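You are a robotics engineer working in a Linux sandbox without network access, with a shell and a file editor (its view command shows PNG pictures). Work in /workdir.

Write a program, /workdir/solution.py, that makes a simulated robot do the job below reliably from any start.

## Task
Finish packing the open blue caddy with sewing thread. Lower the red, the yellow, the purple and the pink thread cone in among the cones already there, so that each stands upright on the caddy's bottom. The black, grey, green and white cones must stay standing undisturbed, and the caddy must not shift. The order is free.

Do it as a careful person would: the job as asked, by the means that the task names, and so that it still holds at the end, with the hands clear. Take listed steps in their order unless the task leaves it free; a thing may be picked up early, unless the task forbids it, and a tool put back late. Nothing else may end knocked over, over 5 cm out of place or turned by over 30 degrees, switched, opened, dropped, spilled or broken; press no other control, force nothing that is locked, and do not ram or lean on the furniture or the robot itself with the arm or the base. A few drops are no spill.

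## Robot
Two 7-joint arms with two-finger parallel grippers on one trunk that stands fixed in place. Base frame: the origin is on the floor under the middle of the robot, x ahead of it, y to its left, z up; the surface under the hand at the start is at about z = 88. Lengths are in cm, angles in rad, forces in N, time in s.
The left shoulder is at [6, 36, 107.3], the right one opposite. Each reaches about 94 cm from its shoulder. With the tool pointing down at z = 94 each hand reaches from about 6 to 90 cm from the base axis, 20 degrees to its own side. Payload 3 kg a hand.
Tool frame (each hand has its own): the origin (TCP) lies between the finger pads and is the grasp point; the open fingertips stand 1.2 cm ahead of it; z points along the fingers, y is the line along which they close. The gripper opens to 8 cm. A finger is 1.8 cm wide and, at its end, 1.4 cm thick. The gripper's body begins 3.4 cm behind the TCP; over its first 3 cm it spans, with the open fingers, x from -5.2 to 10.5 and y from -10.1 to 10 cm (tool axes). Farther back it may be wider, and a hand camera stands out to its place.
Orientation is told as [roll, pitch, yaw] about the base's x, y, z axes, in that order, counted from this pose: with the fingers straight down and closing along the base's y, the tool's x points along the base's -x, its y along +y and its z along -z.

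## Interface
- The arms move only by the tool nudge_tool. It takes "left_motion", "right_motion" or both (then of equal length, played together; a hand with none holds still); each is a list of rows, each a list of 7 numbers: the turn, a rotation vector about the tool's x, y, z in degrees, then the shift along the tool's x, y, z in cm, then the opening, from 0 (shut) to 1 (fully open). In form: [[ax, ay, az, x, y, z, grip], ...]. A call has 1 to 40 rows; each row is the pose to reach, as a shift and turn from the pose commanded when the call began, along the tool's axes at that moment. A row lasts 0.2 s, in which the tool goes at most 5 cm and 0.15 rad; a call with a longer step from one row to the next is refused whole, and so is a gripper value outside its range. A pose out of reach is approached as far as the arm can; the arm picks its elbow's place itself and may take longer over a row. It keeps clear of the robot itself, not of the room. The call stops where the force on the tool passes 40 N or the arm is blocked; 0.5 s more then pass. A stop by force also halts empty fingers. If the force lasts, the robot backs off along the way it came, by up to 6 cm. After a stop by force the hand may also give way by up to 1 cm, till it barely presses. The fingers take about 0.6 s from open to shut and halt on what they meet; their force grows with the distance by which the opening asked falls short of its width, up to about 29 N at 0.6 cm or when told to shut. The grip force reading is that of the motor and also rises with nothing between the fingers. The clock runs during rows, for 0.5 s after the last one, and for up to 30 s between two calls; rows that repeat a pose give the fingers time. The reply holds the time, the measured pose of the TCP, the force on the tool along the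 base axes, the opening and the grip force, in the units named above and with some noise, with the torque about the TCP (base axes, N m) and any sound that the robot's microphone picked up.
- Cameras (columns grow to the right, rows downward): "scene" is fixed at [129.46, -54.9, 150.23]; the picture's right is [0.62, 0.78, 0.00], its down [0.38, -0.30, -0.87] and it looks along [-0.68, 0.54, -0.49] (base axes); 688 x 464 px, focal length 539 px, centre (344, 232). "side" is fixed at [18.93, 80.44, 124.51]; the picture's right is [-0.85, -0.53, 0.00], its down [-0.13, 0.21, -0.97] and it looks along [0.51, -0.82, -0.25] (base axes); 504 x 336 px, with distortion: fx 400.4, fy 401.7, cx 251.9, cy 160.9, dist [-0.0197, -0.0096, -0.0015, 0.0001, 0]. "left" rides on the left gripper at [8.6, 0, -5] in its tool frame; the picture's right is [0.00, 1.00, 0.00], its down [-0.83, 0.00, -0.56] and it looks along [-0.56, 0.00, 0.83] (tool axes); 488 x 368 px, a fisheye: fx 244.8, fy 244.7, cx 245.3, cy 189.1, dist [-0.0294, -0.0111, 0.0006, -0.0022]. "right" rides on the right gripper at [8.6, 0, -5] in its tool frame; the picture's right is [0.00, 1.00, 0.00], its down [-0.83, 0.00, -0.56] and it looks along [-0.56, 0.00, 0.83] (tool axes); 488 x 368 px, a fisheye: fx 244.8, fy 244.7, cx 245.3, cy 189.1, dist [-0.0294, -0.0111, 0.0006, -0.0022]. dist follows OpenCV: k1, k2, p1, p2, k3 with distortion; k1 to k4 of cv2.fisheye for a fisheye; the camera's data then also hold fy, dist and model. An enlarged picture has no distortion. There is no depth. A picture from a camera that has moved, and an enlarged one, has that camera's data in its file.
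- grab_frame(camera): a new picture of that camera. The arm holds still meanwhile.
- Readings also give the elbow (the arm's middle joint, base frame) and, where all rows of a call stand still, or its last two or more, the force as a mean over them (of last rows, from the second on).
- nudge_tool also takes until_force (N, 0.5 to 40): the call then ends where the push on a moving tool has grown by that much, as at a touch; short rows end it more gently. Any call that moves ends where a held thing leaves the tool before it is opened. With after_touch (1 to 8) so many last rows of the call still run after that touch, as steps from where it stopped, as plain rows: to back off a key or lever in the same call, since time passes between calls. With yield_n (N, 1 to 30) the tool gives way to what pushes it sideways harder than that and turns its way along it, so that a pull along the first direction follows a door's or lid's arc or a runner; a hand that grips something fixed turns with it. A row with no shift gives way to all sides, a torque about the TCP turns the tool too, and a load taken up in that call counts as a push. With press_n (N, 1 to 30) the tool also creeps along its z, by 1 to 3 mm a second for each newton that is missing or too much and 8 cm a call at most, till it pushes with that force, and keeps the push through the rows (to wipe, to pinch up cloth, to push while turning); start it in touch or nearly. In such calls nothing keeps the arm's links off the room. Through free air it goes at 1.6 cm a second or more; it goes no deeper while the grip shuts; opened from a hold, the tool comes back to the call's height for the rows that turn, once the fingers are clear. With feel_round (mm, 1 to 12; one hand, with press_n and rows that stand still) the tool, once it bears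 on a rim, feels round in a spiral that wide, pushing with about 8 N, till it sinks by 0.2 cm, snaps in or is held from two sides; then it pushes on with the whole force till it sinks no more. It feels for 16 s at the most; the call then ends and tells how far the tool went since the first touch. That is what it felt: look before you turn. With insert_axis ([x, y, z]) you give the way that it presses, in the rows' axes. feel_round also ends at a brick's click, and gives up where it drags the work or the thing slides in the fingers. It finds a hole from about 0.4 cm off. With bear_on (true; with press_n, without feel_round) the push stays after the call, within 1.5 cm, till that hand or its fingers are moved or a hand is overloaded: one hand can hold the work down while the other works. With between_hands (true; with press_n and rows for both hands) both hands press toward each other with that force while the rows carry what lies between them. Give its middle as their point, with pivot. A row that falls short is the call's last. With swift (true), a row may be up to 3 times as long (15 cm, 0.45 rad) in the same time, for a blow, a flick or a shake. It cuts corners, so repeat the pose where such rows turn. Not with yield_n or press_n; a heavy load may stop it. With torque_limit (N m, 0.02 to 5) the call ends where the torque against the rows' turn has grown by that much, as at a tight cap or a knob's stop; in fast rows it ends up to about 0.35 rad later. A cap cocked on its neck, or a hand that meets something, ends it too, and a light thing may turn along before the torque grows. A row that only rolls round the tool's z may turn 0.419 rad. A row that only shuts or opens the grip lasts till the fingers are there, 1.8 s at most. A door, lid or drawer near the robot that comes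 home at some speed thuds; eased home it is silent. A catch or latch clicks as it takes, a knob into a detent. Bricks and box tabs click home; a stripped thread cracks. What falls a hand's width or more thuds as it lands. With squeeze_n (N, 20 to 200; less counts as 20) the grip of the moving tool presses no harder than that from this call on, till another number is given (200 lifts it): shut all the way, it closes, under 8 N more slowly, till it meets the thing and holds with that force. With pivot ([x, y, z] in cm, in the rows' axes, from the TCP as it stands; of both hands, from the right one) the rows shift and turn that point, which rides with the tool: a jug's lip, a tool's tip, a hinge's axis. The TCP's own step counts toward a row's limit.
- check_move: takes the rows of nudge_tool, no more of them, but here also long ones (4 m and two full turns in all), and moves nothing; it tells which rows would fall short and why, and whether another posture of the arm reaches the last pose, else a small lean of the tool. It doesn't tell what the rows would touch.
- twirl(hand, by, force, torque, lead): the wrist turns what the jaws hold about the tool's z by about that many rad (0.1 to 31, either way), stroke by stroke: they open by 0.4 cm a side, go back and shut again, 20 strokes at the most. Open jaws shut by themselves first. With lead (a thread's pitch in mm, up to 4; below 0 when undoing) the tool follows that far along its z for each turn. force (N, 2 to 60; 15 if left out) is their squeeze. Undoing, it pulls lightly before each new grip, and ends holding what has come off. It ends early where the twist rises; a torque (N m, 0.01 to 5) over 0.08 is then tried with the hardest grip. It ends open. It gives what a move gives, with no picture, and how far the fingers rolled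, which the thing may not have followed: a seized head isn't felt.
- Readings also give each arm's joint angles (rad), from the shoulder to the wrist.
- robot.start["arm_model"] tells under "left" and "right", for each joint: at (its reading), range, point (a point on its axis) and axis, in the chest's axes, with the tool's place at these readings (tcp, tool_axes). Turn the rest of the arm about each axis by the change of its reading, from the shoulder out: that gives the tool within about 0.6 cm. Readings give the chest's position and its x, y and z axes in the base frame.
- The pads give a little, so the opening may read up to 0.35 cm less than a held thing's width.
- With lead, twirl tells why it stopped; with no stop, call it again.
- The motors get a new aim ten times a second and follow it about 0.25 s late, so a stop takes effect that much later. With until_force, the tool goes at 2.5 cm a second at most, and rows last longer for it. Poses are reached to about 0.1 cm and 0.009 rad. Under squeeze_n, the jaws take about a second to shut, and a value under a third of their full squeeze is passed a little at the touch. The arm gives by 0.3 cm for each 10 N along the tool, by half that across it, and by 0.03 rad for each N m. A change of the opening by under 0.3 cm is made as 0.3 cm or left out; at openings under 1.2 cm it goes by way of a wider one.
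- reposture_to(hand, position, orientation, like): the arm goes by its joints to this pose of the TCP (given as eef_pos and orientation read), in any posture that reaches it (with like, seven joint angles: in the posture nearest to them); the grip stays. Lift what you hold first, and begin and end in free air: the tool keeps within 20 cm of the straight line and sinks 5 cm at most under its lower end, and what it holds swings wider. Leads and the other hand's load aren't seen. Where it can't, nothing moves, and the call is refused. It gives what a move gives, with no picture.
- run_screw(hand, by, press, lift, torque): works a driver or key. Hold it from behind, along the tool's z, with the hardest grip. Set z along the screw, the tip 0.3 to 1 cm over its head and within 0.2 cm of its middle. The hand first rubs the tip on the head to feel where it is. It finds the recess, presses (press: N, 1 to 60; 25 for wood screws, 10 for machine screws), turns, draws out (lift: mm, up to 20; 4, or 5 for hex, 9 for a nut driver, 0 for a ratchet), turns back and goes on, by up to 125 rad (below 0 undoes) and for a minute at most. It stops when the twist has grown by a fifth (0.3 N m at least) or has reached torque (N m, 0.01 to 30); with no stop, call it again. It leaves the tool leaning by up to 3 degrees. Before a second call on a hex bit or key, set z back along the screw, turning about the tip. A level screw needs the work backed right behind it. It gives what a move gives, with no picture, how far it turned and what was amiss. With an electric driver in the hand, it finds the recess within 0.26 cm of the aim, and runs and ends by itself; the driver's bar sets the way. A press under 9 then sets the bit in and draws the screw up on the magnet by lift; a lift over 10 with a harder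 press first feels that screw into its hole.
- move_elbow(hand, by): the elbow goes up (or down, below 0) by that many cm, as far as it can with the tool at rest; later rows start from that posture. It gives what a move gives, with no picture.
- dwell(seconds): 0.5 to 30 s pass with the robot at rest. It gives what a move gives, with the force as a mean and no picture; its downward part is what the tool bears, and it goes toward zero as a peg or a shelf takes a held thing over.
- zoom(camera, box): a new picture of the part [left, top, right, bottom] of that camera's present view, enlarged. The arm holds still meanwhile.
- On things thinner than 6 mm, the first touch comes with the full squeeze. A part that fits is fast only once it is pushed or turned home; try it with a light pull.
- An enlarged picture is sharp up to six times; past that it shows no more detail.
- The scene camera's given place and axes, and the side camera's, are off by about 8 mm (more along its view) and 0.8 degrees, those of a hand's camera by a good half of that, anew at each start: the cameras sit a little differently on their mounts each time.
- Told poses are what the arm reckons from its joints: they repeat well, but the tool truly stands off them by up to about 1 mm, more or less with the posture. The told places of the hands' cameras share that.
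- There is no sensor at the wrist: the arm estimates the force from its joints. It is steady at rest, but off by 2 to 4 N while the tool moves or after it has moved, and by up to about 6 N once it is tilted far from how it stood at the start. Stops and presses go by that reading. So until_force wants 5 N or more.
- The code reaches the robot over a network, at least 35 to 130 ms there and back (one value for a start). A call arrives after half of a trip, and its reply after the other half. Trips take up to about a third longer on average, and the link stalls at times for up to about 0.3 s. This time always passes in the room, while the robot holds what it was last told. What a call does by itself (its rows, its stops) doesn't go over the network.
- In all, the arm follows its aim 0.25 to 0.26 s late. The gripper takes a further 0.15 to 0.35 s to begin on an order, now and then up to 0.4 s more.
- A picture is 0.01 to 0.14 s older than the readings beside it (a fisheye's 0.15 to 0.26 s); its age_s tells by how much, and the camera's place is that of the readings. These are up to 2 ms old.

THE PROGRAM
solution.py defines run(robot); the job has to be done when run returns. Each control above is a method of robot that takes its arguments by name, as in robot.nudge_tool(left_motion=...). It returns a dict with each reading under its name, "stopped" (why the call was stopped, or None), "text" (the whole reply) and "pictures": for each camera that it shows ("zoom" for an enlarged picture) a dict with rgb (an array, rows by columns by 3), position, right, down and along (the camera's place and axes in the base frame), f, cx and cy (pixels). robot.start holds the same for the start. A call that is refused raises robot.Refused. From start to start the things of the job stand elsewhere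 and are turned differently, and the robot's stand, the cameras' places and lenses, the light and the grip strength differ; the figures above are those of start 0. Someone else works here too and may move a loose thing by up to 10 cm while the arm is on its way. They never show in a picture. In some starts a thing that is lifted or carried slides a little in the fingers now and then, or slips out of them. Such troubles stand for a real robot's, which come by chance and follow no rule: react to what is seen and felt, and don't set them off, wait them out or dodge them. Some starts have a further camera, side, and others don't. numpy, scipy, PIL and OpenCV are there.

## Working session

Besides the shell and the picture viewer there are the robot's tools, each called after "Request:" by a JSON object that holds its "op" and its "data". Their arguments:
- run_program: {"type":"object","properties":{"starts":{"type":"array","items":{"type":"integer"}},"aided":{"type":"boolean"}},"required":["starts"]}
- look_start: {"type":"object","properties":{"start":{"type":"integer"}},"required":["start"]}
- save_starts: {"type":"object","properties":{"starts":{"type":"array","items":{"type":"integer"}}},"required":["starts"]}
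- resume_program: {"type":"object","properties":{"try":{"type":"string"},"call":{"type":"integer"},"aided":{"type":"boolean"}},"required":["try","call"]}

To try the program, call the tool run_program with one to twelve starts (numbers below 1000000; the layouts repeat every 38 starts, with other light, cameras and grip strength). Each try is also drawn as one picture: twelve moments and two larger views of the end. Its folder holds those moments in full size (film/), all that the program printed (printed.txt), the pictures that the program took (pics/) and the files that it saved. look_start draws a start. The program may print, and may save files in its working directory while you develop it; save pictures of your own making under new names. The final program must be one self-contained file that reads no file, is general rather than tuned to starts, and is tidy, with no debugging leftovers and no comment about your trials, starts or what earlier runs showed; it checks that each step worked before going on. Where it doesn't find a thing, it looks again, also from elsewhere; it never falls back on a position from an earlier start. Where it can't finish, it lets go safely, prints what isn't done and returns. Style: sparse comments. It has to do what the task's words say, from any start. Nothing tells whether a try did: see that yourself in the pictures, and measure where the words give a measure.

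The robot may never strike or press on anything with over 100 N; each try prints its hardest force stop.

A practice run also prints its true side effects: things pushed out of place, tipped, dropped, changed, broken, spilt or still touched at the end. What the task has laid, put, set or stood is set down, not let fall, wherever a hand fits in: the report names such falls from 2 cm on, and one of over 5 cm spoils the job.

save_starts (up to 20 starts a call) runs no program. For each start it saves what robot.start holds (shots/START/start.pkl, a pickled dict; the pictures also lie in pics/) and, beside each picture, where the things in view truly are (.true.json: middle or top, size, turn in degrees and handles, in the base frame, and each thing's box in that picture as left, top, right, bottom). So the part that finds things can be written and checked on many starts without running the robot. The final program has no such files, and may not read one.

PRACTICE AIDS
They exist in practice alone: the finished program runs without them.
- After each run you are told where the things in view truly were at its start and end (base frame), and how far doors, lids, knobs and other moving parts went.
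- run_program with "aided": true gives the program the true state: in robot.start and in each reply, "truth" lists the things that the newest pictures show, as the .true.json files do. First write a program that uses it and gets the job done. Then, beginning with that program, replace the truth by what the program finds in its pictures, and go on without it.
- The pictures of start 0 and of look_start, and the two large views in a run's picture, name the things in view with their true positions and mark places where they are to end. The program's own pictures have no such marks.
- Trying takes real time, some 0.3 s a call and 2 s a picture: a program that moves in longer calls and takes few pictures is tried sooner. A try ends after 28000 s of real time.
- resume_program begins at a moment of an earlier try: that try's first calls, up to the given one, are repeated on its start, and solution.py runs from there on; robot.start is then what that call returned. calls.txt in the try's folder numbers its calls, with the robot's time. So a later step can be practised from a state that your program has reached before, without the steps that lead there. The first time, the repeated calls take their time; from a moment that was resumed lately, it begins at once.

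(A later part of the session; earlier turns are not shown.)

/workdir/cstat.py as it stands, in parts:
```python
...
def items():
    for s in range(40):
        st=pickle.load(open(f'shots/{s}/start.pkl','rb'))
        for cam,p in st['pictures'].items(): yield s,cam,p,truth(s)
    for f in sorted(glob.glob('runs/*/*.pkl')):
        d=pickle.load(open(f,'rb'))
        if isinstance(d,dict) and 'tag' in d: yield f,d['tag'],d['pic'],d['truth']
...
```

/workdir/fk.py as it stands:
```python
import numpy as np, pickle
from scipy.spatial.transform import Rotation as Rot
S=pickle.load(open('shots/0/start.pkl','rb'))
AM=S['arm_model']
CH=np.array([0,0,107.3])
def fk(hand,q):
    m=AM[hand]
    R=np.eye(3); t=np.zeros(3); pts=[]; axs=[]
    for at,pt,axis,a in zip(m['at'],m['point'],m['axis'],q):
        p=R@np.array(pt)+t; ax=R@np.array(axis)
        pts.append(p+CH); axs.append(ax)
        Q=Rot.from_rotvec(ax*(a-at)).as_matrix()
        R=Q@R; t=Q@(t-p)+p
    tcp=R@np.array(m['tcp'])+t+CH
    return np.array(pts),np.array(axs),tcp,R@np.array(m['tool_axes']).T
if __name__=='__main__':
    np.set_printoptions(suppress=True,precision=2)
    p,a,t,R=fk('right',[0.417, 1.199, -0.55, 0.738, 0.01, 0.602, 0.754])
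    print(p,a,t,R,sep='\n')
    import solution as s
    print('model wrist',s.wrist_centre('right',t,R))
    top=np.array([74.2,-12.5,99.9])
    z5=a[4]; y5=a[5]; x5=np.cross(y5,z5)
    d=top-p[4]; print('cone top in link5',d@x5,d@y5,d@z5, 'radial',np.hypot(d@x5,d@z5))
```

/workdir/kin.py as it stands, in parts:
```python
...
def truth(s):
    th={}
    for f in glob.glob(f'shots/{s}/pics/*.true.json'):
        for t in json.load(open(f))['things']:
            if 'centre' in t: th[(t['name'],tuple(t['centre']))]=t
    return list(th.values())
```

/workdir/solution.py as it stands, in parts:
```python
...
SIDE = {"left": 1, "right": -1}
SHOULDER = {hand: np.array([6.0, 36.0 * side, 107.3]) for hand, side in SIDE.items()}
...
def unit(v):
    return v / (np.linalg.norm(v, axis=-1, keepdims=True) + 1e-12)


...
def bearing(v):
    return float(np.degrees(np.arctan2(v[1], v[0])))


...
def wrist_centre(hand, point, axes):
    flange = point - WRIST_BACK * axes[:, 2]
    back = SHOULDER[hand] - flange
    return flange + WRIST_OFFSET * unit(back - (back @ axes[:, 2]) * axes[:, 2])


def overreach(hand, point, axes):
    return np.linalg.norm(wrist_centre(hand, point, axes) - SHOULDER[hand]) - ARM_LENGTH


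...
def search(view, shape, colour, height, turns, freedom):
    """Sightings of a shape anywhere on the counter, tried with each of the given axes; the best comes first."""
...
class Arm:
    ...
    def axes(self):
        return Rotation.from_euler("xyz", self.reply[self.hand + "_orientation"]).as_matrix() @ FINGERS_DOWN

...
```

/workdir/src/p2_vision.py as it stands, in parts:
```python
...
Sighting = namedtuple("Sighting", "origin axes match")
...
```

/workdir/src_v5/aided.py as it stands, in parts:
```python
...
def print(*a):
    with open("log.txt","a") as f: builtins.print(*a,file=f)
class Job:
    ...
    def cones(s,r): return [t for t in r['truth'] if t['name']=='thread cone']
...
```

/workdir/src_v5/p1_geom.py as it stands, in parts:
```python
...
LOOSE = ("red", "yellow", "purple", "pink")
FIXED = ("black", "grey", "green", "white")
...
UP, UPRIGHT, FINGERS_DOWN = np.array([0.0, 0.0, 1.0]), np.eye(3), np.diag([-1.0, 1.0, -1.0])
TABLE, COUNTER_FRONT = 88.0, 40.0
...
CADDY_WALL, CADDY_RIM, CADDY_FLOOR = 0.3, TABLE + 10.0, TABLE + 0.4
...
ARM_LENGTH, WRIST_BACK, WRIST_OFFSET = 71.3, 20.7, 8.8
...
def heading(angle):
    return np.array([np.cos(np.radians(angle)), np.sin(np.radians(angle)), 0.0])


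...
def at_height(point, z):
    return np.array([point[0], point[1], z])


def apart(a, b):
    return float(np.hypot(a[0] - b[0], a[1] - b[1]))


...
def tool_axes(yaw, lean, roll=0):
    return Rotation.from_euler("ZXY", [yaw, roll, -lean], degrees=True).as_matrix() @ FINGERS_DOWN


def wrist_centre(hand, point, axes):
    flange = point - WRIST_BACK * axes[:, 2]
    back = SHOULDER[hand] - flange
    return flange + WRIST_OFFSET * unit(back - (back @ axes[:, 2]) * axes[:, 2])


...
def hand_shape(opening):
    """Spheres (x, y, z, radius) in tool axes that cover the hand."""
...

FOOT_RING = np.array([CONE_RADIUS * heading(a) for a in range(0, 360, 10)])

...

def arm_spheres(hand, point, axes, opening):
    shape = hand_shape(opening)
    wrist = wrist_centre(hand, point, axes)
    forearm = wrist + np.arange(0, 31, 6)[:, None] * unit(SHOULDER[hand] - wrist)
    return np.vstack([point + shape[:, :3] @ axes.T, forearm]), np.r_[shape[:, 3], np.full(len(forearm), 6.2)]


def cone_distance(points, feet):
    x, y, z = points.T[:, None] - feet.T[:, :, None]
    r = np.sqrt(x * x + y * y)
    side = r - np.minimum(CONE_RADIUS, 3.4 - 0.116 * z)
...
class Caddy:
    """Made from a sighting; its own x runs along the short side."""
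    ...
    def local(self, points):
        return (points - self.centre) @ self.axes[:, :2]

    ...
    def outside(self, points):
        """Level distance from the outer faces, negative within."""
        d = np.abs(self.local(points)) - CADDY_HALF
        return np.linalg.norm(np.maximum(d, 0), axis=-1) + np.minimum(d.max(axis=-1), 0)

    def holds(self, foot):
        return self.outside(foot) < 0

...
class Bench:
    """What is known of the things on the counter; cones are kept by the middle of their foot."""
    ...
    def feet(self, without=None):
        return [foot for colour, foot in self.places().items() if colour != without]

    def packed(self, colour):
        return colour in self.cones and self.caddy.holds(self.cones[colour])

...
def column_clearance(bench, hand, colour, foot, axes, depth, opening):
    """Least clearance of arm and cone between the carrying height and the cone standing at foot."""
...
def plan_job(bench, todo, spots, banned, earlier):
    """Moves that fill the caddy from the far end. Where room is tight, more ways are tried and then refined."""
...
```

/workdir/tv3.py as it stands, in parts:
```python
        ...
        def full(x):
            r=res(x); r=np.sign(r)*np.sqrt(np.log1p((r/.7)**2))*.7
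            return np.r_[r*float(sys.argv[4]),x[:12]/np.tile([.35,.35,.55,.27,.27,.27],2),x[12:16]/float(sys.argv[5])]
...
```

View /workdir/v/films.png

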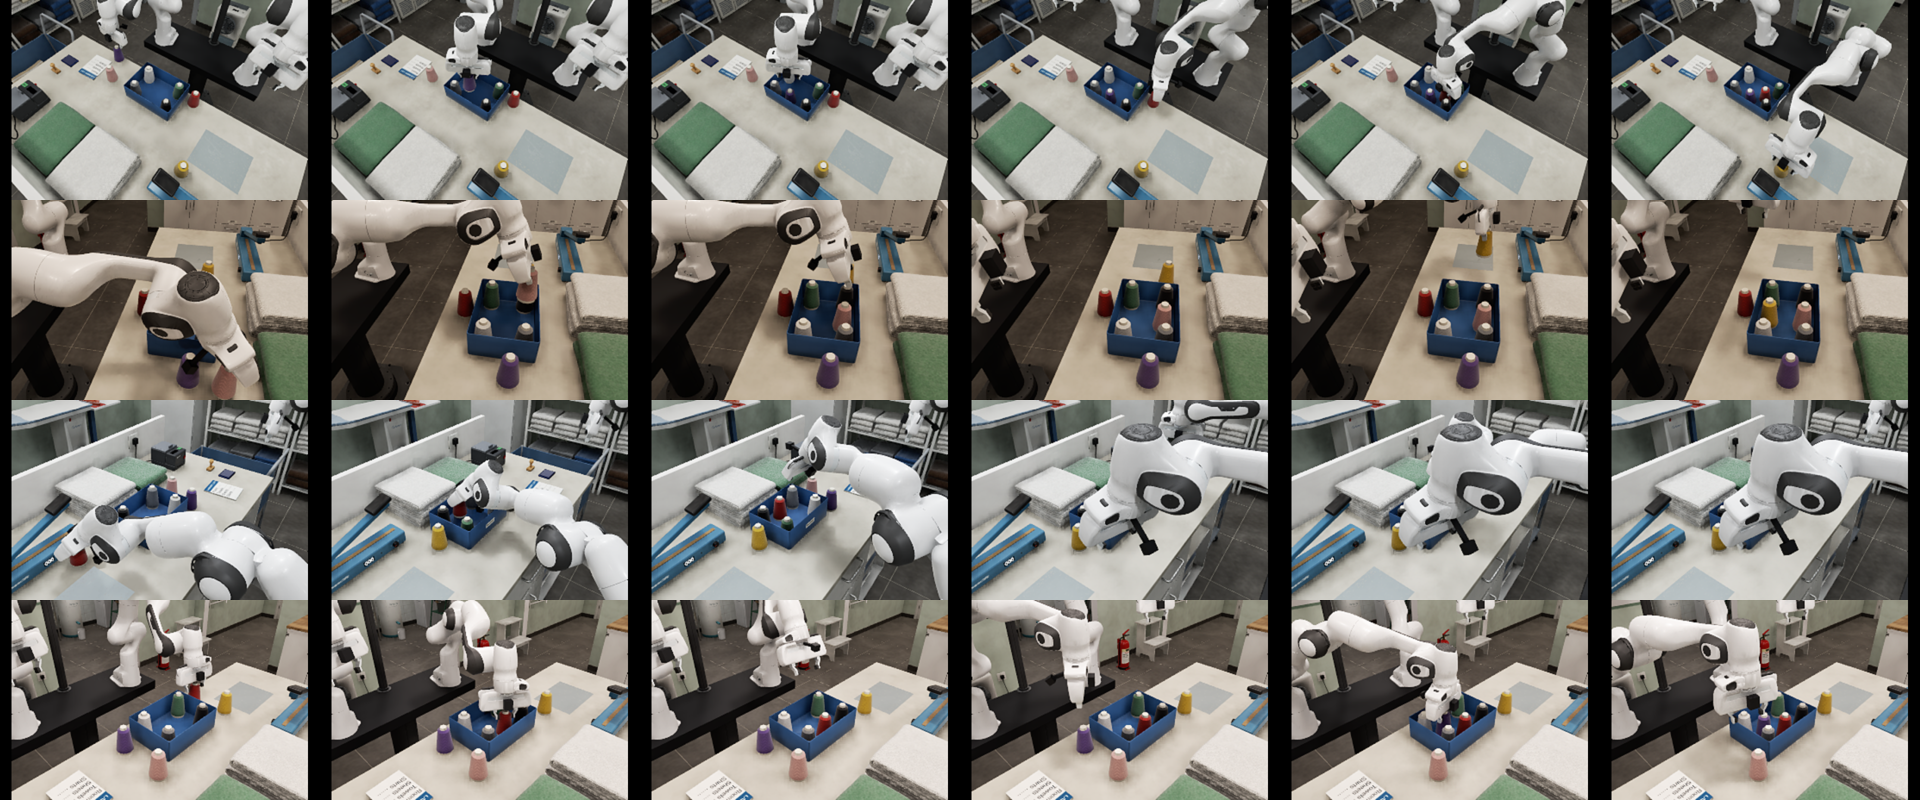

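```bash
cd /workdir; cat > t31.py <<'E'
import numpy as np, re, glob
from fk import *
import solution as s
np.set_printoptions(suppress=True,precision=2,linewidth=200)
rows=[]
for f in sorted(glob.glob('runs/0*/log.txt')):
    for l in open(f):
        m=re.search(r'^\s+([\d.]+) ([lr]) tcp\[(.*?)\].* y(-?\d+) l(-?\d+).*J\[(.*?)\]',l)
        if not m: continue
        hand={'l':'left','r':'right'}[m[2]]; q=np.array(m[6].split(),float)
        if len(q)!=7: continue
        p,a,t,R=fk(hand,q)
        u,_,vt=np.linalg.svd(R); R=u@vt
        w=s.wrist_centre(hand,t,R); fl=t-s.WRIST_BACK*R[:,2]
        side=-s.SIDE[hand]*np.cross(R[:,2],s.unit(w-fl))
        true=p[4]-s.SIDE[hand]*8*a[5]
        el=min((p[3]+k*a[3])[2] for k in(-6,6))-5.6
        rows.append((true[2]-5.5,(w+8*side)[2]-5.5,np.linalg.norm(true-w-8*side),p[4][2]-w[2],el,p[3][0],q[2],q[4],float(m[5]),t[2],f[5:-8],m[1],hand,true))
print(len(rows))
A=np.array([r[:10] for r in rows])
low=A[:,0]<104
print('low',low.sum(),'bulge err pct',np.percentile(A[low,2],[50,90,99,100]),'dz',np.percentile(A[low,0]-A[low,1],[0,1,10,50,90,100]))
seen=set()
for r in sorted(rows,key=lambda r:r[0]):
    if r[10] in seen: continue
    seen.add(r[10]); print(np.array(r[:10]),*r[10:])
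    if len(seen)>25: break
print('elbow'); seen=set()
for r in sorted(rows,key=lambda r:r[4]):
    if r[10] in seen: continue
    seen.add(r[10]); print(np.array(r[:10]),*r[10:13])
    if len(seen)>8: break
E
python3 t31.py; cat tplan.py; cat tres.py
```

```text
2956
low 143 bulge err pct [ 1.95 11.52 15.86 15.95] dz [-1.96 -1.93 -0.22  0.16  5.06  6.25]
[ 93.11  95.01   6.03   0.62 128.09  21.71  -0.57  -0.49 -40.    89.97] 021_start81 490.6 left [36.69 24.53 98.61]
[ 94.59  95.15   1.37   0.03 125.16  28.57  -0.03  -0.12 -40.    90.46] 022_start66 423.5 left [ 52.39  25.66 100.09]
[ 94.94  93.5    4.51   2.03 123.19  17.15   1.94  -0.48 -40.    90.25] 022_start73 386.9 right [ 40.15 -22.77 100.44]
[ 96.32  93.72   7.06   3.25 124.63   9.65   1.94  -0.76 -40.    90.46] 022_start67 753.5 right [ 32.5  -12.06 101.82]
[ 96.37  93.93   7.22   3.31 122.13  30.17  -0.27  -0.94 -40.    91.06] 022_start75 616.8 right [ 58.02 -28.05 101.87]
[ 96.97  95.33   3.26   1.55 115.73  33.35  -0.38  -0.54 -40.    90.62] 022_start72 176.5 right [ 66.22 -21.28 102.47]
[ 99.02  96.58   8.67   3.81 126.26  26.23  -0.42  -1.02 -40.    93.74] 025_start72 517.5 right [ 52.16 -38.5  104.52]
[100.11 100.24   0.86   0.2  107.15  34.95  -0.19  -0.19  40.    97.34] 026_start73 136.2 right [ 67.6   -1.13 105.61]
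[100.17 100.24   0.35   0.07 106.22  34.75  -0.27  -0.08  40.    97.2 ] 022_start69 94.4 right [ 67.63  -0.31 105.67]
[100.48 100.54   0.37   0.08 106.84  34.53  -0.28  -0.08  40.    97.6 ] 020_start81 144.6 right [ 67.41  -0.29 105.98]
[100.75 100.59   0.88  -0.18 107.38  33.28  -0.47   0.17  40.    97.55] 020_start78 96.3 left [ 67.06  -0.13 106.25]
[102.21 102.17   0.8   -0.21 120.15  22.04  -0.69   0.1   35.    97.43] 020_start77 97.4 right [ 52.28   0.4  107.71]
[104.43 104.11   0.83   0.   106.22  37.99  -0.18   0.21  35.    97.75] 026_start77 77.9 right [ 76.83 -21.51 109.93]
[106.31 106.12   1.26  -0.14 112.57  32.27  -0.43   0.24  25.    97.57] 020_start79 99.5 right [ 67.28  -2.98 111.81]
[106.55 106.63   0.27  -0.01 133.3   14.16  -0.21  -0.03  25.    97.07] 020_start80 75.4 right [ 41.25 -22.59 112.05]
[108.18 108.5    1.24   0.19 116.31  34.15   0.01   0.18 -40.    90.98] 024_start75 243.4 left [ 73.59  46.13 113.68]
[108.27 108.25   0.08  -0.   129.92  16.92  -0.31   0.01  20.    97.98] 020_start76 216.8 left [ 38.94  -0.28 113.77]
[109.21 109.18   0.23  -0.01 110.6   37.01  -0.06   0.06  15.    96.96] 026_start67 453.8 right [ 77.12 -39.06 114.71]
elbow
[132.92 134.84   9.49  -1.07  99.23  36.    -0.72  -1.46 -12.   119.07] 025_start72 413.3 left
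[133.52 135.39   9.98  -1.12  99.32  35.57  -0.71  -1.4  -11.   119.4 ] 024_start75 160.0 left
[100.75 100.29   2.39   0.62 103.81  38.35   0.44  -0.81  20.    90.52] 022_start73 331.7 right
[103.85 103.17   1.67   0.04 104.64  37.98  -0.36   0.43  35.    96.67] 020_start77 77.2 right
[100.17 100.24   0.35   0.07 106.22  34.75  -0.27  -0.08  40.    97.2 ] 022_start69 94.4 right
[104.43 104.11   0.83   0.   106.22  37.99  -0.18   0.21  35.    97.75] 026_start77 77.9 right
[100.51 100.57   0.36   0.07 106.54  34.7   -0.27  -0.08  40.    97.53] 020_start81 145.9 right
[ 95.96  96.17   0.37  -0.01 106.59  38.24   0.03  -0.05  55.    96.76] 022_start66 674.7 right
[100.18 100.31   0.84   0.19 106.87  34.97  -0.18  -0.19  40.    97.32] 026_start73 133.2 right
import time,sys
exec(open('src/p1_geom.py').read())
from kin import truth
mode=sys.argv[1]
for s in ([int(a) for a in sys.argv[2:]] or range(38)):
    T=truth(s); cones=[t['centre'] for t in T if t['name']=='thread cone']
    fixed=[at_height(c,CADDY_FLOOR) for c in cones if c[2]>94]; c=np.mean(fixed,0)+np.random.normal(0,.1,3); fixed=[f+at_height(np.random.normal(0,.1,2),0) for f in fixed]
    loose=sorted([at_height(c,TABLE) for c in cones if c[2]<94],key=lambda p:-p[1])
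    b=Bench(Caddy(c[0],c[1],0),fixed,dict(zip('ABCD',loose)))
    if mode=='j':
        rng=np.random.default_rng()
        for k in 'ABCD':
            for _ in range(50):
                p=b.cones[k]+rng.uniform(4,10)*heading(rng.uniform(0,360))
                if 45<p[0]<99 and b.caddy.outside(p)>4 and min(apart(p,f) for f in b.feet(k))>7.5: b.cones[k]=p; break
    t=time.time(); out=[]
    todo=list(b.cones); W=[]
    while todo:
        W=plan_job(b,todo,set(),W); p=W[0]
        if p.pick is None: out.append(f'RELAY {b.cones[p.colour][:2].round()} spot {b.caddy.local(p.goal).round(1)}')
        else:
            c1=column_clearance(b,p.hand,p.colour,b.cones[p.colour],tool_axes(p.pick.yaw,p.lean),p.depth,p.pick.opening); c2=column_clearance(b,p.hand,p.colour,p.goal,tool_axes(p.place.yaw,p.lean),p.depth,p.place.opening)
            out.append(f'{p.hand[0]}{b.caddy.local(p.goal).round(1)} l{p.lean}{"*"*(p.depth<2)} {min(c1,1.5):.1f}{"n"*(p.pick.opening<8)}/{c2:.1f}{"n"*(p.place.opening<6)}')
        b.cones[p.colour]=p.goal+np.r_[np.random.normal(0,.15,2),0]; todo.remove(p.colour)
    print(s,round(b.caddy.centre[0]),f'{time.time()-t:.0f}s',' | '.join(out),flush=True)
import time,sys,collections
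src=sys.argv[1]
exec(open(src+'/p1_geom.py').read()); exec(open(src+'/p2_vision.py').read())
from kin import truth
import pickle
rng=np.random.default_rng(0); C=collections.Counter(); fails=[]
for s in range(38):
    T=truth(s); cones=[t['centre'] for t in T if t['name']=='thread cone']
    fixed=[at_height(c,CADDY_FLOOR) for c in cones if c[2]>94]; c=np.mean(fixed,0)
    loose=sorted([at_height(c,TABLE) for c in cones if c[2]<94],key=lambda p:-p[1])
    spots=[np.array([x,y,88.]) for x,y in((54,50),(54,38),(55,24),(56,10),(54,-12),(54,-28),(52,-40),(74,-25),(72,24))]
    for k in range(4):
      for rep in range(3):
        b=Bench(Caddy(Sighting(c,UPRIGHT,1)),dict(zip(FIXED,fixed)),dict(zip('ABCD',loose)))
        col='ABCD'[k]; a=rng.uniform(0,360); o=at_height(loose[k]+3.5*heading(a)+rng.normal(0,2,3),91)
        ax=Rotation.from_euler('yz',[93.4,a+rng.normal(0,15)],degrees=True).as_matrix()
        pts=[o+h*ax[:,2] for h in(0,5,10)]
        if max(p[0] for p in pts)>94.5 or min(b.caddy.outside(p) for p in pts)<3 or min(apart(p,f) for p in pts for f in b.feet(col))<6: continue
        b.cones[col]=at_height(pts[1],88)
        t=time.time(); p=next(plan_rescues(b,col,Sighting(o,ax,1),spots),None)
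        if p is None: fails.append((s,pts[1][:2].round(),round(bearing(ax[:,2])),round(float(b.caddy.outside(pts[2])),1),round(apart(pts[2],SHOULDER[nearer_hand(pts[2])])),round(time.time()-t,1))); C['none']+=1
        else: C[('up' if p.place.lean>50 else 'move',abs(getattr(p.pick,'roll',0)),abs(round((p.pick.yaw-bearing(ax[:,2])+90)%180-90)))]+=1
print(sum(C.values()),sorted(C.items(),key=str))
for f in fails: print(f)
```

```bash
cd /workdir; cat > t32.py <<'E'
import numpy as np, re, glob
from fk import *
import solution as s
np.set_printoptions(suppress=True,precision=2,linewidth=200)
def up_model(hand,t,R,gain=1.0):
    z=R[:,2]; fl=t-s.WRIST_BACK*z; w=s.wrist_centre(hand,t,R)
    for _ in range(2):
        line=s.SHOULDER[hand]-w; d=np.linalg.norm(line); line=line/d
        b=np.arccos(min(1,(39.28**2+d*d-32.66**2)/(2*39.28*d)))+np.radians(12.1)
        back=np.cos(b*gain)*line+np.sin(b*gain)*s.unit(s.UP-line[2]*line)
        w=fl+8.8*s.unit(back-(back@z)*z)
    return w,w-s.SIDE[hand]*8*np.cross(z,s.unit(w-fl))
rows=[]
for f in sorted(glob.glob('runs/0*/log.txt')):
    for l in open(f):
        m=re.search(r'^\s+([\d.]+) ([lr]) tcp\[(.*?)\].* y(-?\d+) l(-?\d+).*J\[(.*?)\]',l)
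        if not m: continue
        hand={'l':'left','r':'right'}[m[2]]; q=np.array(m[6].split(),float)
        if len(q)!=7: continue
        p,a,t,R=fk(hand,q)
        u,_,vt=np.linalg.svd(R); R=u@vt
        w=s.wrist_centre(hand,t,R); fl=t-s.WRIST_BACK*R[:,2]
        b0=w-s.SIDE[hand]*8*np.cross(R[:,2],s.unit(w-fl))
        true=p[4]-s.SIDE[hand]*8*a[5]
        w1,b1=up_model(hand,t,R)
        if t[2]<100 and min(true[2],b0[2],b1[2])<110:
            turn=((s.bearing(t-s.SHOULDER[hand])-float(m[4]))*s.SIDE[hand]+180)%360-180
            rows.append((f[5:-8],m[1],hand[0],int(m[5]),round(turn),round(-s.overreach(hand,t,R),1),'z',np.array([true[2],b0[2],b1[2]])-5.5,'err',np.array([np.linalg.norm(true-b0),np.linalg.norm(true-b1)]),q[[2,4,5]]))
last=None
for r in rows:
    if (r[0],r[3])!=last: print(*r)
    last=(r[0],r[3])
E
python3 t32.py
```

```text
020_start77 75.7 r 35 1 0.1 z [103.82 103.12 103.12] err [1.71 1.72] [-0.36  0.43  0.67]
020_start78 71.4 l 40 -1 7.6 z [105.83 104.14 104.12] err [3.39 3.45] [-0.28  0.45  0.29]
020_start81 72.5 r 40 0 35.5 z [103.92 104.22 104.22] err [0.71 0.71] [-0.06 -0.07 -0.17]
021_start81 431.7 l 0 87 2.0 z [102.69 102.28 102.25] err [1.93 2.06] [-0.4   0.41  0.84]
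021_start81 484.9 l -40 -179 36.2 z [100.78 102.45 102.53] err [5.   5.19] [-0.52 -0.48 -0.23]
022_start66 82.3 l 45 10 22.4 z [111.35 101.83 103.23] err [13.53 11.66] [0.09 1.43 0.02]
022_start66 280.8 r -40 139 33.3 z [104.37 100.35 103.49] err [10.14  1.6 ] [ 0.02 -1.26  0.48]
022_start66 674.7 r 55 0 1.0 z [95.96 96.17 96.19] err [0.37 0.42] [ 0.03 -0.05  0.13]
022_start67 162.7 l -40 136 36.9 z [105.   100.83 104.19] err [10.06  1.43] [-0.03 -1.25  0.51]
022_start67 499.4 r -10 142 27.6 z [103.59 103.59 103.6 ] err [1.51 0.32] [-0.13 -0.18  0.49]
022_start67 532.6 r -40 136 37.3 z [104.62 100.32 103.83] err [10.18  1.38] [ 0.24 -1.26  0.49]
022_start69 70.7 r 40 0 25.3 z [104.5  104.2  104.27] err [0.7  0.53] [-0.03  0.07 -0.05]
022_start69 199.2 l -35 149 0.4 z [103.69 103.71 103.7 ] err [0.74 0.96] [-0.25 -0.18  0.77]
022_start72 112.5 r 0 95 0.6 z [103.14 102.93 102.98] err [0.88 0.69] [-0.16  0.22  0.9 ]
022_start72 172.6 r -40 107 7.2 z [103.53 102.   104.09] err [3.26 1.03] [-0.35 -0.55  1.  ]
022_start72 275.5 r -20 143 19.2 z [101.23 101.18 101.33] err [1.93 1.39] [-0.26 -0.24  0.46]
022_start72 368.2 r -40 146 22.2 z [101.5  100.32 101.91] err [6.06 1.12] [-0.69 -0.7   0.23]
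022_start73 126.7 r 20 -42 28.8 z [103.82 103.29 103.63] err [5.3  1.26] [ 0.33 -0.64  0.48]
022_start73 162.0 r -40 137 32.3 z [104.43 100.37 103.57] err [9.9  1.53] [ 0.46 -1.25  0.54]
022_start73 268.1 r 40 0 32.8 z [102.33 104.08 104.08] err [11.32 11.32] [ 0.42 -1.16 -0.07]
022_start73 331.7 r 20 -88 0.0 z [100.75 100.29 100.52] err [2.39 1.14] [ 0.44 -0.81  1.22]
022_start73 383.0 r -40 138 32.3 z [101.86 100.67 103.67] err [4.62 3.99] [ 1.67 -0.52  0.18]
022_start73 750.8 l -10 84 1.4 z [99.84 99.88 99.84] err [1.7 0.2] [ 0.03 -0.37  0.78]
022_start73 804.8 l -40 138 28.2 z [104.35 100.5  103.38] err [9.74 1.78] [ 0.53 -1.27  0.59]
022_start75 335.0 l -20 106 1.2 z [100.12 100.11 100.26] err [0.09 1.41] [-0.33 -0.02  0.93]
022_start75 394.6 l -40 139 35.6 z [104.53 100.28 103.6 ] err [10.37  1.64] [-0.52 -1.29  0.49]
025_start72 514.4 r -40 147 22.2 z [102.34 100.52 102.06] err [7.74 0.69] [-0.39 -0.93  0.31]
026_start73 73.7 r 40 0 30.1 z [103.98 104.11 104.12] err [0.3  0.33] [-0.01 -0.03 -0.11]
026_start77 76.4 r 35 0 0.0 z [104.45 104.09 104.1 ] err [0.89 0.87] [-0.18  0.22  0.66]
```

```bash
cd /workdir; cp -r src src_v6a 2>/dev/null; python3 - <<'E'
import re
p='src/p1_geom.py'; t=open(p).read()
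t=t.replace('''def wrist_centre(hand, point, axes):
    flange = point - WRIST_BACK * axes[:, 2]
    back = SHOULDER[hand] - flange
''','''def wrist_centre(hand, point, axes, forearm_slope=0):
    flange = point - WRIST_BACK * axes[:, 2]
    back = unit(SHOULDER[hand] - flange) + forearm_slope * UP
''')
t=t.replace('''def arm_spheres(hand, point, axes, opening):
    shape = hand_shape(opening)
    wrist = wrist_centre(hand, point, axes)
    forearm = wrist + np.arange(0, 31, 6)[:, None] * unit(SHOULDER[hand] - wrist)
    return np.vstack([point + shape[:, :3] @ axes.T, forearm]), np.r_[shape[:, 3], np.full(len(forearm), 6.2)]
''','''def arm_spheres(hand, point, axes, opening):
    """Centres and radii for hand and forearm. The latter is there twice, as the arm picks its elbow's height itself."""
    shape, slack = hand_shape(opening), max(0, -overreach(hand, point, axes))
    centres = [point + shape[:, :3] @ axes.T]
    for slope in np.sqrt(slack) * np.array([0.1, 0.3]):
        wrist = wrist_centre(hand, point, axes, slope)
        inward = SIDE[hand] * np.cross(wrist - point, axes[:, 2]) / WRIST_OFFSET
        centres.append(wrist + FOREARM[:, :2] @ [unit(unit(SHOULDER[hand] - wrist) + slope * UP), inward])
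    return np.vstack(centres), np.r_[shape[:, 3], FOREARM[:, 2], FOREARM[:, 2]]
''')
t=t.replace('''FOOT_RING =''','''# Spheres (back from the wrist, toward the robot's middle, radius) that cover the forearm and its side housing.
FOREARM = np.array([(back, 0, 6.2) for back in range(0, 31, 6)]
                   + [(0, 4, 5.7), (0, 8, 5.6), (5, 7.5, 5.2), (10, 6.5, 5), (15, 5.5, 5), (20, 4, 5)])
FOOT_RING =''')
open(p,'w').write(t)
E
./mk.sh; cat > t33.py <<'E'
import numpy as np, re, glob
from fk import *
import solution as s, sol_v5 as o
np.set_printoptions(suppress=True,precision=2,linewidth=200)
rng=np.random.default_rng(0); D=s.unit(rng.normal(size=(400,3)))
def true_spheres(hand,q):
    p,a,t,R=fk(hand,q); y=-s.SIDE[hand]*a[5]; z=s.unit(p[4]-p[3]); z5=a[4]*np.sign(a[4]@z)
    C=[(p[4],5.0),(p[4]+4*y,5.0),(p[4]+8*y,4.9),(p[4]-22*z5,5.5),(p[4]-18*z5+5*y,4.5)]+[(p[4]-b*z5+k*y,3) for b,k in((14,8),(11,8.5),(8,9),(5,9.5))]
    u,_,vt=np.linalg.svd(R)
    return C,t,u@vt
def test(hand,q):
    C,t,R=true_spheres(hand,q)
    P=np.vstack([c+r*D for c,r in C]); P=P[P[:,2]<101.5]
    if not len(P): return None
    out=[]
    for m in (o,s):
        c,r=m.arm_spheres(hand,t,R,8.0); k=r>3
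        out.append((np.linalg.norm(P[:,None]-c[k],axis=2)-r[k]).min(axis=1).max())
    return np.array([P[:,2].min(),*out,-s.overreach(hand,t,R)])
print('contact',test('right',[0.417, 1.199, -0.55, 0.738, 0.01, 0.602, 0.754]))
for f in sorted(glob.glob('runs/0*/log.txt')):
    worst={}
    for l in open(f):
        m=re.search(r'^\s+([\d.]+) ([lr]) tcp\[(.*?)\].* y(-?\d+) l(-?\d+).*J\[(.*?)\]',l)
        if not m: continue
        hand={'l':'left','r':'right'}[m[2]]; q=np.array(m[6].split(),float)
        if len(q)!=7: continue
        r=test(hand,q)
        if r is not None and r[2]>worst.get(m[5],[-9]*3)[2]: worst[m[5]]=[*r,m[1],q[[2,4,5]]]
    for k,v in worst.items(): print(f[5:-8],k,np.array(v[:4]),*v[4:])
E
python3 t33.py
```

```text
1105 solution.py
contact [100.15   6.28  -0.61   0.02]
020_start78 40 [101.35   5.57  -0.44   1.37] 96.3 [-0.47  0.17  0.53]
020_start81 40 [101.08   5.08  -0.69   0.48] 144.6 [-0.28 -0.08  0.58]
021_start81 -40 [94.01  3.19  3.59 35.81] 488.9 [-0.57 -0.49 -0.46]
022_start66 45 [99.19  7.99  1.85  3.83] 104.2 [-0.61  0.29  0.33]
022_start66 -40 [100.     1.66   0.77  33.34] 286.2 [ 0.01 -1.52  0.45]
022_start66 55 [95.91  3.94  1.37 12.07] 699.1 [-0.87 -0.41  0.06]
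022_start67 -40 [96.92  1.42  0.71 32.62] 753.5 [ 1.94 -0.76  0.05]
022_start69 40 [100.78   5.5   -0.7    0.3 ] 94.4 [-0.27 -0.08  0.59]
022_start72 -40 [98.52  1.85  1.01 22.36] 371.1 [-0.7  -0.72  0.16]
022_start73 -40 [95.54  3.37  1.12 32.23] 386.9 [ 1.94 -0.48  0.02]
022_start73 40 [100.66   3.35   0.86   0.63] 292.7 [ 0.61 -1.09  0.75]
022_start73 20 [101.35   3.43  -0.16   0.01] 331.7 [ 0.44 -0.81  1.22]
022_start73 -10 [100.27   5.02  -0.44   1.36] 752.7 [ 0.04 -0.36  0.79]
022_start75 -20 [100.72   5.83  -0.53   1.19] 335.0 [-0.33 -0.02  0.93]
022_start75 -40 [96.97  1.29  1.03 15.83] 618.7 [-0.27 -0.94  0.4 ]
025_start72 -40 [99.62  0.95  1.52 22.39] 517.5 [-0.42 -1.02  0.25]
026_start73 40 [100.78   5.21  -0.66   0.31] 133.2 [-0.18 -0.19  0.59]
```

```bash
cd /workdir; cat > tplan2.py <<'E'
import time,sys,collections
src,mode,reps=sys.argv[1],sys.argv[2],int(sys.argv[3])
exec(open(src+'/p1_geom.py').read()); exec(open(src+'/p2_vision.py').read())
from kin import truth
import pickle
C=collections.Counter()
for rep in range(reps):
  for s in ([int(a) for a in sys.argv[4:]] or range(38)):
    rng=np.random.default_rng(1000*rep+s)
    T=truth(s); cones=[t['centre'] for t in T if t['name']=='thread cone']
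    fixed=[at_height(c,CADDY_FLOOR) for c in cones if c[2]>94]; c=np.mean(fixed,0)+rng.normal(0,.1,3); fixed=[f+at_height(rng.normal(0,.1,2),0) for f in fixed]
    loose=sorted([at_height(c,TABLE) for c in cones if c[2]<94],key=lambda p:-p[1])
    b=Bench(Caddy(Sighting(c,UPRIGHT,1)),dict(zip(FIXED,fixed)),dict(zip(LOOSE,loose)))
    if mode=='j':
        for k in LOOSE:
            if rng.random()<0.5: continue
            for _ in range(50):
                p=b.cones[k]+rng.uniform(4,10)*heading(rng.uniform(0,360))
                if 45<p[0]<99 and b.caddy.outside(p)>4 and min(apart(p,f) for f in b.feet(k))>7.5: b.cones[k]=p; break
    spots=[np.array([x,y,88.]) for x,y in((54,50),(54,38),(55,24),(56,10),(54,-12),(54,-28),(52,-40),(74,-25),(72,24))]
    t=time.time(); out=[]; W=[]; banned={k:set() for k in LOOSE}
    for _ in range(7):
        todo=[k for k in LOOSE if not b.packed(k)]
        if not todo: break
        sp=[p for p in spots if b.caddy.outside(p)>5 and min(apart(p,f) for f in b.feet())>8]
        W=plan_job(b,todo,sp,banned,W); p=next((p for p in W if p.pick),None)
        if p is None: out.append(f'FAIL {[b.cones[k][:2].round(1).tolist() for k in todo]}'); C['fail']+=1; break
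        if not b.caddy.holds(p.goal): out.append('RELAY'); C['relay']+=1
        c1=column_clearance(b,p.hand,p.colour,b.cones[p.colour],tool_axes(p.pick.yaw,p.lean),p.depth,p.pick.opening); c2=column_clearance(b,p.hand,p.colour,p.goal,tool_axes(p.place.yaw,p.lean),p.depth,p.place.opening)
        out.append(f'{p.hand[0]}{b.caddy.local(p.goal).round(1)} l{p.lean}{"*"*(p.depth<2)} {min(c1,1.5):.1f}{"n"*(p.pick.opening<8)}/{c2:.1f}{"n"*(p.place.opening<6)}')
        C['tight']+=min(c1,c2)<0.5; C['moves']+=1
        b.cones[p.colour]=p.goal+np.r_[rng.normal(0,.15,2),0]
    print(s,round(b.caddy.centre[0]),f'{time.time()-t:.0f}s',' | '.join(out),flush=True)
print(C)
E
export OMP_NUM_THREADS=1 OPENBLAS_NUM_THREADS=1
cp -r src src_b; sed -i 's/np.array(\[0.1, 0.3\])/np.array([0.0, 0.3])/' src_b/p1_geom.py
(timeout 560 python3 tplan2.py src_v5 n 1 > o1.txt &  timeout 560 python3 tplan2.py src_b n 1 > o2.txt; wait); tail -1 o1.txt; cat o2.txt | cut -c1-200
```

```text
Counter({'moves': 152, 'tight': 1})
0 63 9s r[ 5.9 -0.2] l0 1.5/1.2 | l[0.1 5.4] l0 1.5/1.5 | l[-5.9 -0.1] l20 1.5/1.2n | r[-0.2 -5.9] l0 1.5/1.0
1 68 8s r[ 5.9 -0.1] l40* 1.5/1.2 | l[-0.   5.5] l0 1.5/1.5 | r[ 0.  -5.8] l0 1.5/1.0 | l[-5.9 -0.3] l20 1.5/0.9
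2 84 9s l[5.6 0.2] l35* 1.5/1.3 | r[ 0.  -5.8] l-20 1.5/1.5 | l[-0.1  5.8] l10 1.5/1.1 | r[-5.9  0. ] l10 1.5/0.9
3 80 13s r[5.9 0.5] l25 1.3/0.9 | l[-5.9  0.1] l10 1.5/0.8n | r[-0.3  5.8] l10 1.5/1.5 | r[ 0.1 -5.3] l0 1.5/1.5
4 81 13s r[ 5.8 -0.1] l25 1.5/0.8 | l[0.1 5.5] l10 1.5/1.5 | r[ 0.1 -5.6] l-5 1.5/1.2 | l[-5.7 -0.5] l5 1.5/1.0
5 85 12s r[5.2 0. ] l40 1.5/1.3 | l[-0.   6.1] l-20 1.5/1.1 | r[ 0. -6.] l15 1.5/0.8 | l[-5.7  0.3] l20 1.5/1.4n
6 75 12s r[ 5.9 -0.2] l10 1.5/1.3 | l[-0.   5.4] l0 1.5/1.5 | l[-5.9 -0.2] l5 1.5/1.4 | r[-0.1 -6. ] l0 1.5/1.0
7 84 15s l[5.6 0.1] l40 1.5/1.0 | r[-0.1 -5.7] l-20 1.5/1.5 | l[-0.1  5.7] l10 0.9/1.1 | r[-5.9  0. ] l15 1.5/1.2n
8 75 13s l[-0.   5.7] l10 1.5/1.5 | l[-5.8  0. ] l5 1.5/1.0 | r[5.9 0.3] l0 1.5/1.0 | r[ 0.3 -5.5] l15 1.5/0.8
9 73 8s l[ 5.9 -0.2] l10 1.5/1.3 | r[-0.1 -5.7] l0 1.5/1.5 | r[-5.8 -0.1] l10 1.5/1.2 | l[0.2 5.5] l0 1.5/1.0
10 85 12s r[ 5.3 -0.3] l40 1.5/1.3 | l[0.  5.8] l-20 1.5/1.2 | r[-0.1 -6.1] l15 1.5/0.8 | l[-5.8  0. ] l20 1.5/1.3n
11 79 13s r[ 5.8 -0.2] l15 1.5/1.2n | l[-0.1  5.6] l10 1.5/1.5 | l[-5.9 -0.2] l10 1.4/1.0 | r[-0.1 -5.8] l0 1.5/1.0
12 79 15s r[5.8 0.1] l15 1.5/1.1 | l[0.1 5.7] l10 1.5/1.3 | l[-5.9  0. ] l20 1.5/1.1n | r[-0.  -5.7] l0 1.5/1.5
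13 80 13s r[5.8 0.3] l20 1.5/1.0 | l[-0.1  6. ] l-20 1.5/1.4 | l[-5.9  0.6] l35* 1.5/0.8 | r[-0.2 -5.2] l0 1.5/1.5
14 84 8s r[ 5.4 -0.2] l40 1.5/1.2 | l[-0.3  5.7] l-15 1.5/1.3 | r[-0.1 -5.9] l10 1.5/0.9 | l[-5.8 -0.1] l20 1.5/1.3n
15 64 7s r[6.  0.2] l30 1.5/0.8 | l[0.1 5.7] l0 1.5/1.5 | r[ 0.3 -5.6] l0 1.5/1.5 | l[-5.7 -0.1] l15 1.5/1.0
16 83 9s r[ 5.8 -0.2] l25 1.5/0.9 | l[0.2 5.8] l-20 1.5/1.2 | l[-5.8  0.3] l20 1.5/1.3n | r[-0.1 -5.8] l5 1.5/1.0
17 75 8s r[ 5.8 -0.1] l10 1.5/1.4 | l[-0.1  5.4] l0 1.5/1.5 | l[-5.9 -0. ] l15 1.5/1.2n | r[-0.2 -5.8] l0 1.5/1.0
18 75 9s l[-0.   5.8] l-15 1.5/1.2 | l[-5.8  0.2] l15 1.5/1.3n | r[5.9 0.2] l20 1.5/0.6 | r[ 0.2 -5.3] l0 1.5/1.5
19 65 5s r[ 5.9 -0. ] l0 1.5/1.4 | l[0.  5.6] l0 1.5/1.5 | r[-0.1 -5.6] l0 1.5/1.5 | l[-5.8 -0. ] l0 1.5/1.0
20 69 9s r[ 5.9 -0. ] l0 1.5/1.2 | l[0.1 5.6] l0 1.5/1.5 | r[ 0.1 -5.8] l0 1.5/1.0 | l[-5.9 -0.2] l10 1.5/0.9
21 82 13s r[ 5.8 -0. ] l25 1.5/0.9 | l[0.1 5.6] l-20 1.5/1.5 | l[-5.8 -0.1] l15 1.5/0.9 | r[-0.1 -5.7] l10 1.5/1.1
22 68 6s l[ 5.9 -0. ] l15 1.5/1.1 | r[ 0.1 -5.3] l0 1.5/1.5 | r[-5.9  0.4] l0 1.5/1.0 | l[0.2 5.7] l0 1.5/1.3
23 75 10s l[-0.1  5.6] l5 1.5/1.5 | r[5.9 0.1] l10 1.5/0.8 | l[-6. -0.] l0 1.5/1.0 | r[-0.  -5.5] l0 1.5/1.5
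24 79 10s r[5.8 0. ] l15 1.5/1.0 | l[-0.2  5.7] l10 1.5/1.5 | l[-5.9  0.1] l5 1.5/0.8 | r[-0.1 -5.7] l0 1.5/1.5
25 83 10s r[ 5.5 -0. ] l40 1.5/1.1 | l[-0.3  5.7] l-15 1.5/1.4 | r[ 0.  -5.7] l10 1.5/1.1 | l[-5.9 -0.2] l10 1.5/0.9
26 67 7s r[5.9 0.5] l0 1.5/1.2 | l[0.2 6.2] l0 1.5/1.5 | r[ 0.2 -5.1] l0 1.5/1.5 | l[-5.8  0.4] l0 1.5/1.0
27 83 9s r[ 5.5 -0.6] l40 1.5/0.9 | l[-0.   5.4] l-15 1.5/1.4 | r[-0.3 -6.2] l10 1.5/1.1 | l[-5.9 -0. ] l30 1.5/0.8
28 82 27s l[5.6 0.3] l40 1.5/1.0 | r[ 0.1 -5.7] l-15 1.5/1.5 | l[-0.6  5.8] l10 1.5/1.2 | r[-6.1 -0.2] l55 1.5/0.6
29 75 10s l[0.  5.7] l10 1.5/1.3 | l[-5.9 -0.2] l10 1.5/1.1n | r[ 5.9 -0.1] l0 1.5/1.5 | r[-0.1 -5.7] l15 1.5/0.8
30 81 8s r[ 5.7 -0.2] l30 1.5/0.8 | l[-0.1  5.5] l10 1.5/1.5 | r[ 0.  -5.9] l5 1.5/1.0 | l[-5.9 -0.2] l5 1.5/0.9
31 85 10s r[ 5.1 -0.3] l40 1.5/1.3 | l[-0.1  5.7] l-20 1.5/1.2 | r[-0.1 -6. ] l15 1.5/0.8 | l[-5.9  0.1] l30 1.5/0.8
32 90 124s r[ 0.2 -0.3] l-45 1.5/1.1 | l[-0.4  6.8] l-40* 1.5/0.3n | r[-0.5 -7.4] l-35* 1.5/0.5n | l[-6.6 -2.8] l30 1.5/0.9n
33 75 11s r[5.8 0.1] l15 1.5/1.1 | l[-0.2  5.8] l0 1.5/1.5 | l[-5.9 -0.2] l20 1.5/0.8 | r[ 0.1 -5.8] l0 1.5/1.0
34 67 8s r[5.9 0.1] l20 1.5/1.0 | l[0.1 5.8] l0 1.5/1.5 | r[ 0.  -5.5] l0 1.5/1.0 | l[-5.9  0.2] l15 1.5/0.9
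35 84 10s r[ 5.3 -0.3] l40 1.5/1.3 | l[0. 6.] l15 1.5/0.7 | r[ 0.  -6.1] l15 1.5/0.8 | l[-5.7  0. ] l20 1.5/1.0
36 66 10s r[5.9 0. ] l0 1.5/1.2 | l[0.2 5.7] l0 1.5/1.5 | r[ 0.1 -5.6] l5 1.5/1.0 | l[-5.8  0.1] l15 1.5/1.0
37 64 7s r[5.8 0.2] l0 1.5/1.5 | l[-0.1  5.9] l0 1.5/1.5 | r[ 0.2 -5.6] l0 1.5/1.5 | l[-5.9 -0.1] l5 1.5/1.1
Counter({'moves': 152, 'tight': 1})
```

```bash
cd /workdir; export OMP_NUM_THREADS=1 OPENBLAS_NUM_THREADS=1; diff <(sed 's/ [0-9]*s / /' o1.txt) <(sed 's/ [0-9]*s / /' o2.txt) | cut -c1-200; (timeout 500 python3 tres.py src_v5 > j1.txt; timeout 500 python3 tres.py src > j3.txt) & timeout 500 python3 tres.py src_b > j2.txt; wait; head -1 j1.txt j2.txt j3.txt
```

```text
3c3
< 2 84 l[5.6 0.2] l45 1.5/1.1 | r[ 0.  -5.8] l-20 1.5/1.5 | l[-0.1  5.8] l10 1.5/1.1 | r[-5.9  0. ] l10 1.5/0.9
---
> 2 84 l[5.6 0.2] l35* 1.5/1.3 | r[ 0.  -5.8] l-20 1.5/1.5 | l[-0.1  5.8] l10 1.5/1.1 | r[-5.9  0. ] l10 1.5/0.9
8c8
< 7 84 l[5.6 0.1] l45 1.5/1.2 | r[-0.1 -5.7] l-20 1.5/1.5 | l[-0.1  5.7] l10 0.9/1.1 | r[-5.9  0. ] l15 1.5/1.2n
---
> 7 84 l[5.6 0.1] l40 1.5/1.0 | r[-0.1 -5.7] l-20 1.5/1.5 | l[-0.1  5.7] l10 0.9/1.1 | r[-5.9  0. ] l15 1.5/1.2n
28,29c28,29
< 27 83 r[ 5.5 -0.6] l45 1.5/1.1 | l[-0.   5.4] l-15 1.5/1.4 | r[-0.3 -6.2] l10 1.5/1.1 | l[-5.9 -0. ] l30 1.5/0.8
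< 28 82 l[5.6 0.3] l45 1.5/1.2 | r[ 0.1 -5.7] l-15 1.5/1.5 | l[-0.6  5.8] l10 1.5/1.2 | r[-6.1 -0.2] l55 1.5/0.6
---
> 27 83 r[ 5.5 -0.6] l40 1.5/0.9 | l[-0.   5.4] l-15 1.5/1.4 | r[-0.3 -6.2] l10 1.5/1.1 | l[-5.9 -0. ] l30 1.5/0.8
> 28 82 l[5.6 0.3] l40 1.5/1.0 | r[ 0.1 -5.7] l-15 1.5/1.5 | l[-0.6  5.8] l10 1.5/1.2 | r[-6.1 -0.2] l55 1.5/0.6
==> j1.txt <==
323 [('none', 15), (('move', 0, 0), 75), (('move', 0, 15), 5), (('move', 10, 0), 18), (('move', 10, 15), 1), (('move', 18, 0), 12), (('move', 18, 15), 2), (('move', 24, 0), 6), (('move', 24, 15), 7), (('up', 0, 0), 175), (('up', 0, 15), 4), (('up', 10, 0), 2), (('up', 18, 0), 1)]

==> j2.txt <==
323 [('none', 15), (('move', 0, 0), 82), (('move', 0, 15), 5), (('move', 10, 0), 17), (('move', 10, 15), 1), (('move', 18, 0), 13), (('move', 18, 15), 3), (('move', 24, 0), 6), (('move', 24, 15), 7), (('up', 0, 0), 168), (('up', 0, 15), 3), (('up', 10, 0), 2), (('up', 18, 0), 1)]

==> j3.txt <==
323 [('none', 15), (('move', 0, 0), 81), (('move', 0, 15), 5), (('move', 10, 0), 17), (('move', 10, 15), 1), (('move', 18, 0), 13), (('move', 18, 15), 3), (('move', 24, 0), 5), (('move', 24, 15), 7), (('up', 0, 0), 169), (('up', 0, 15), 4), (('up', 10, 0), 2), (('up', 18, 0), 1)]
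```

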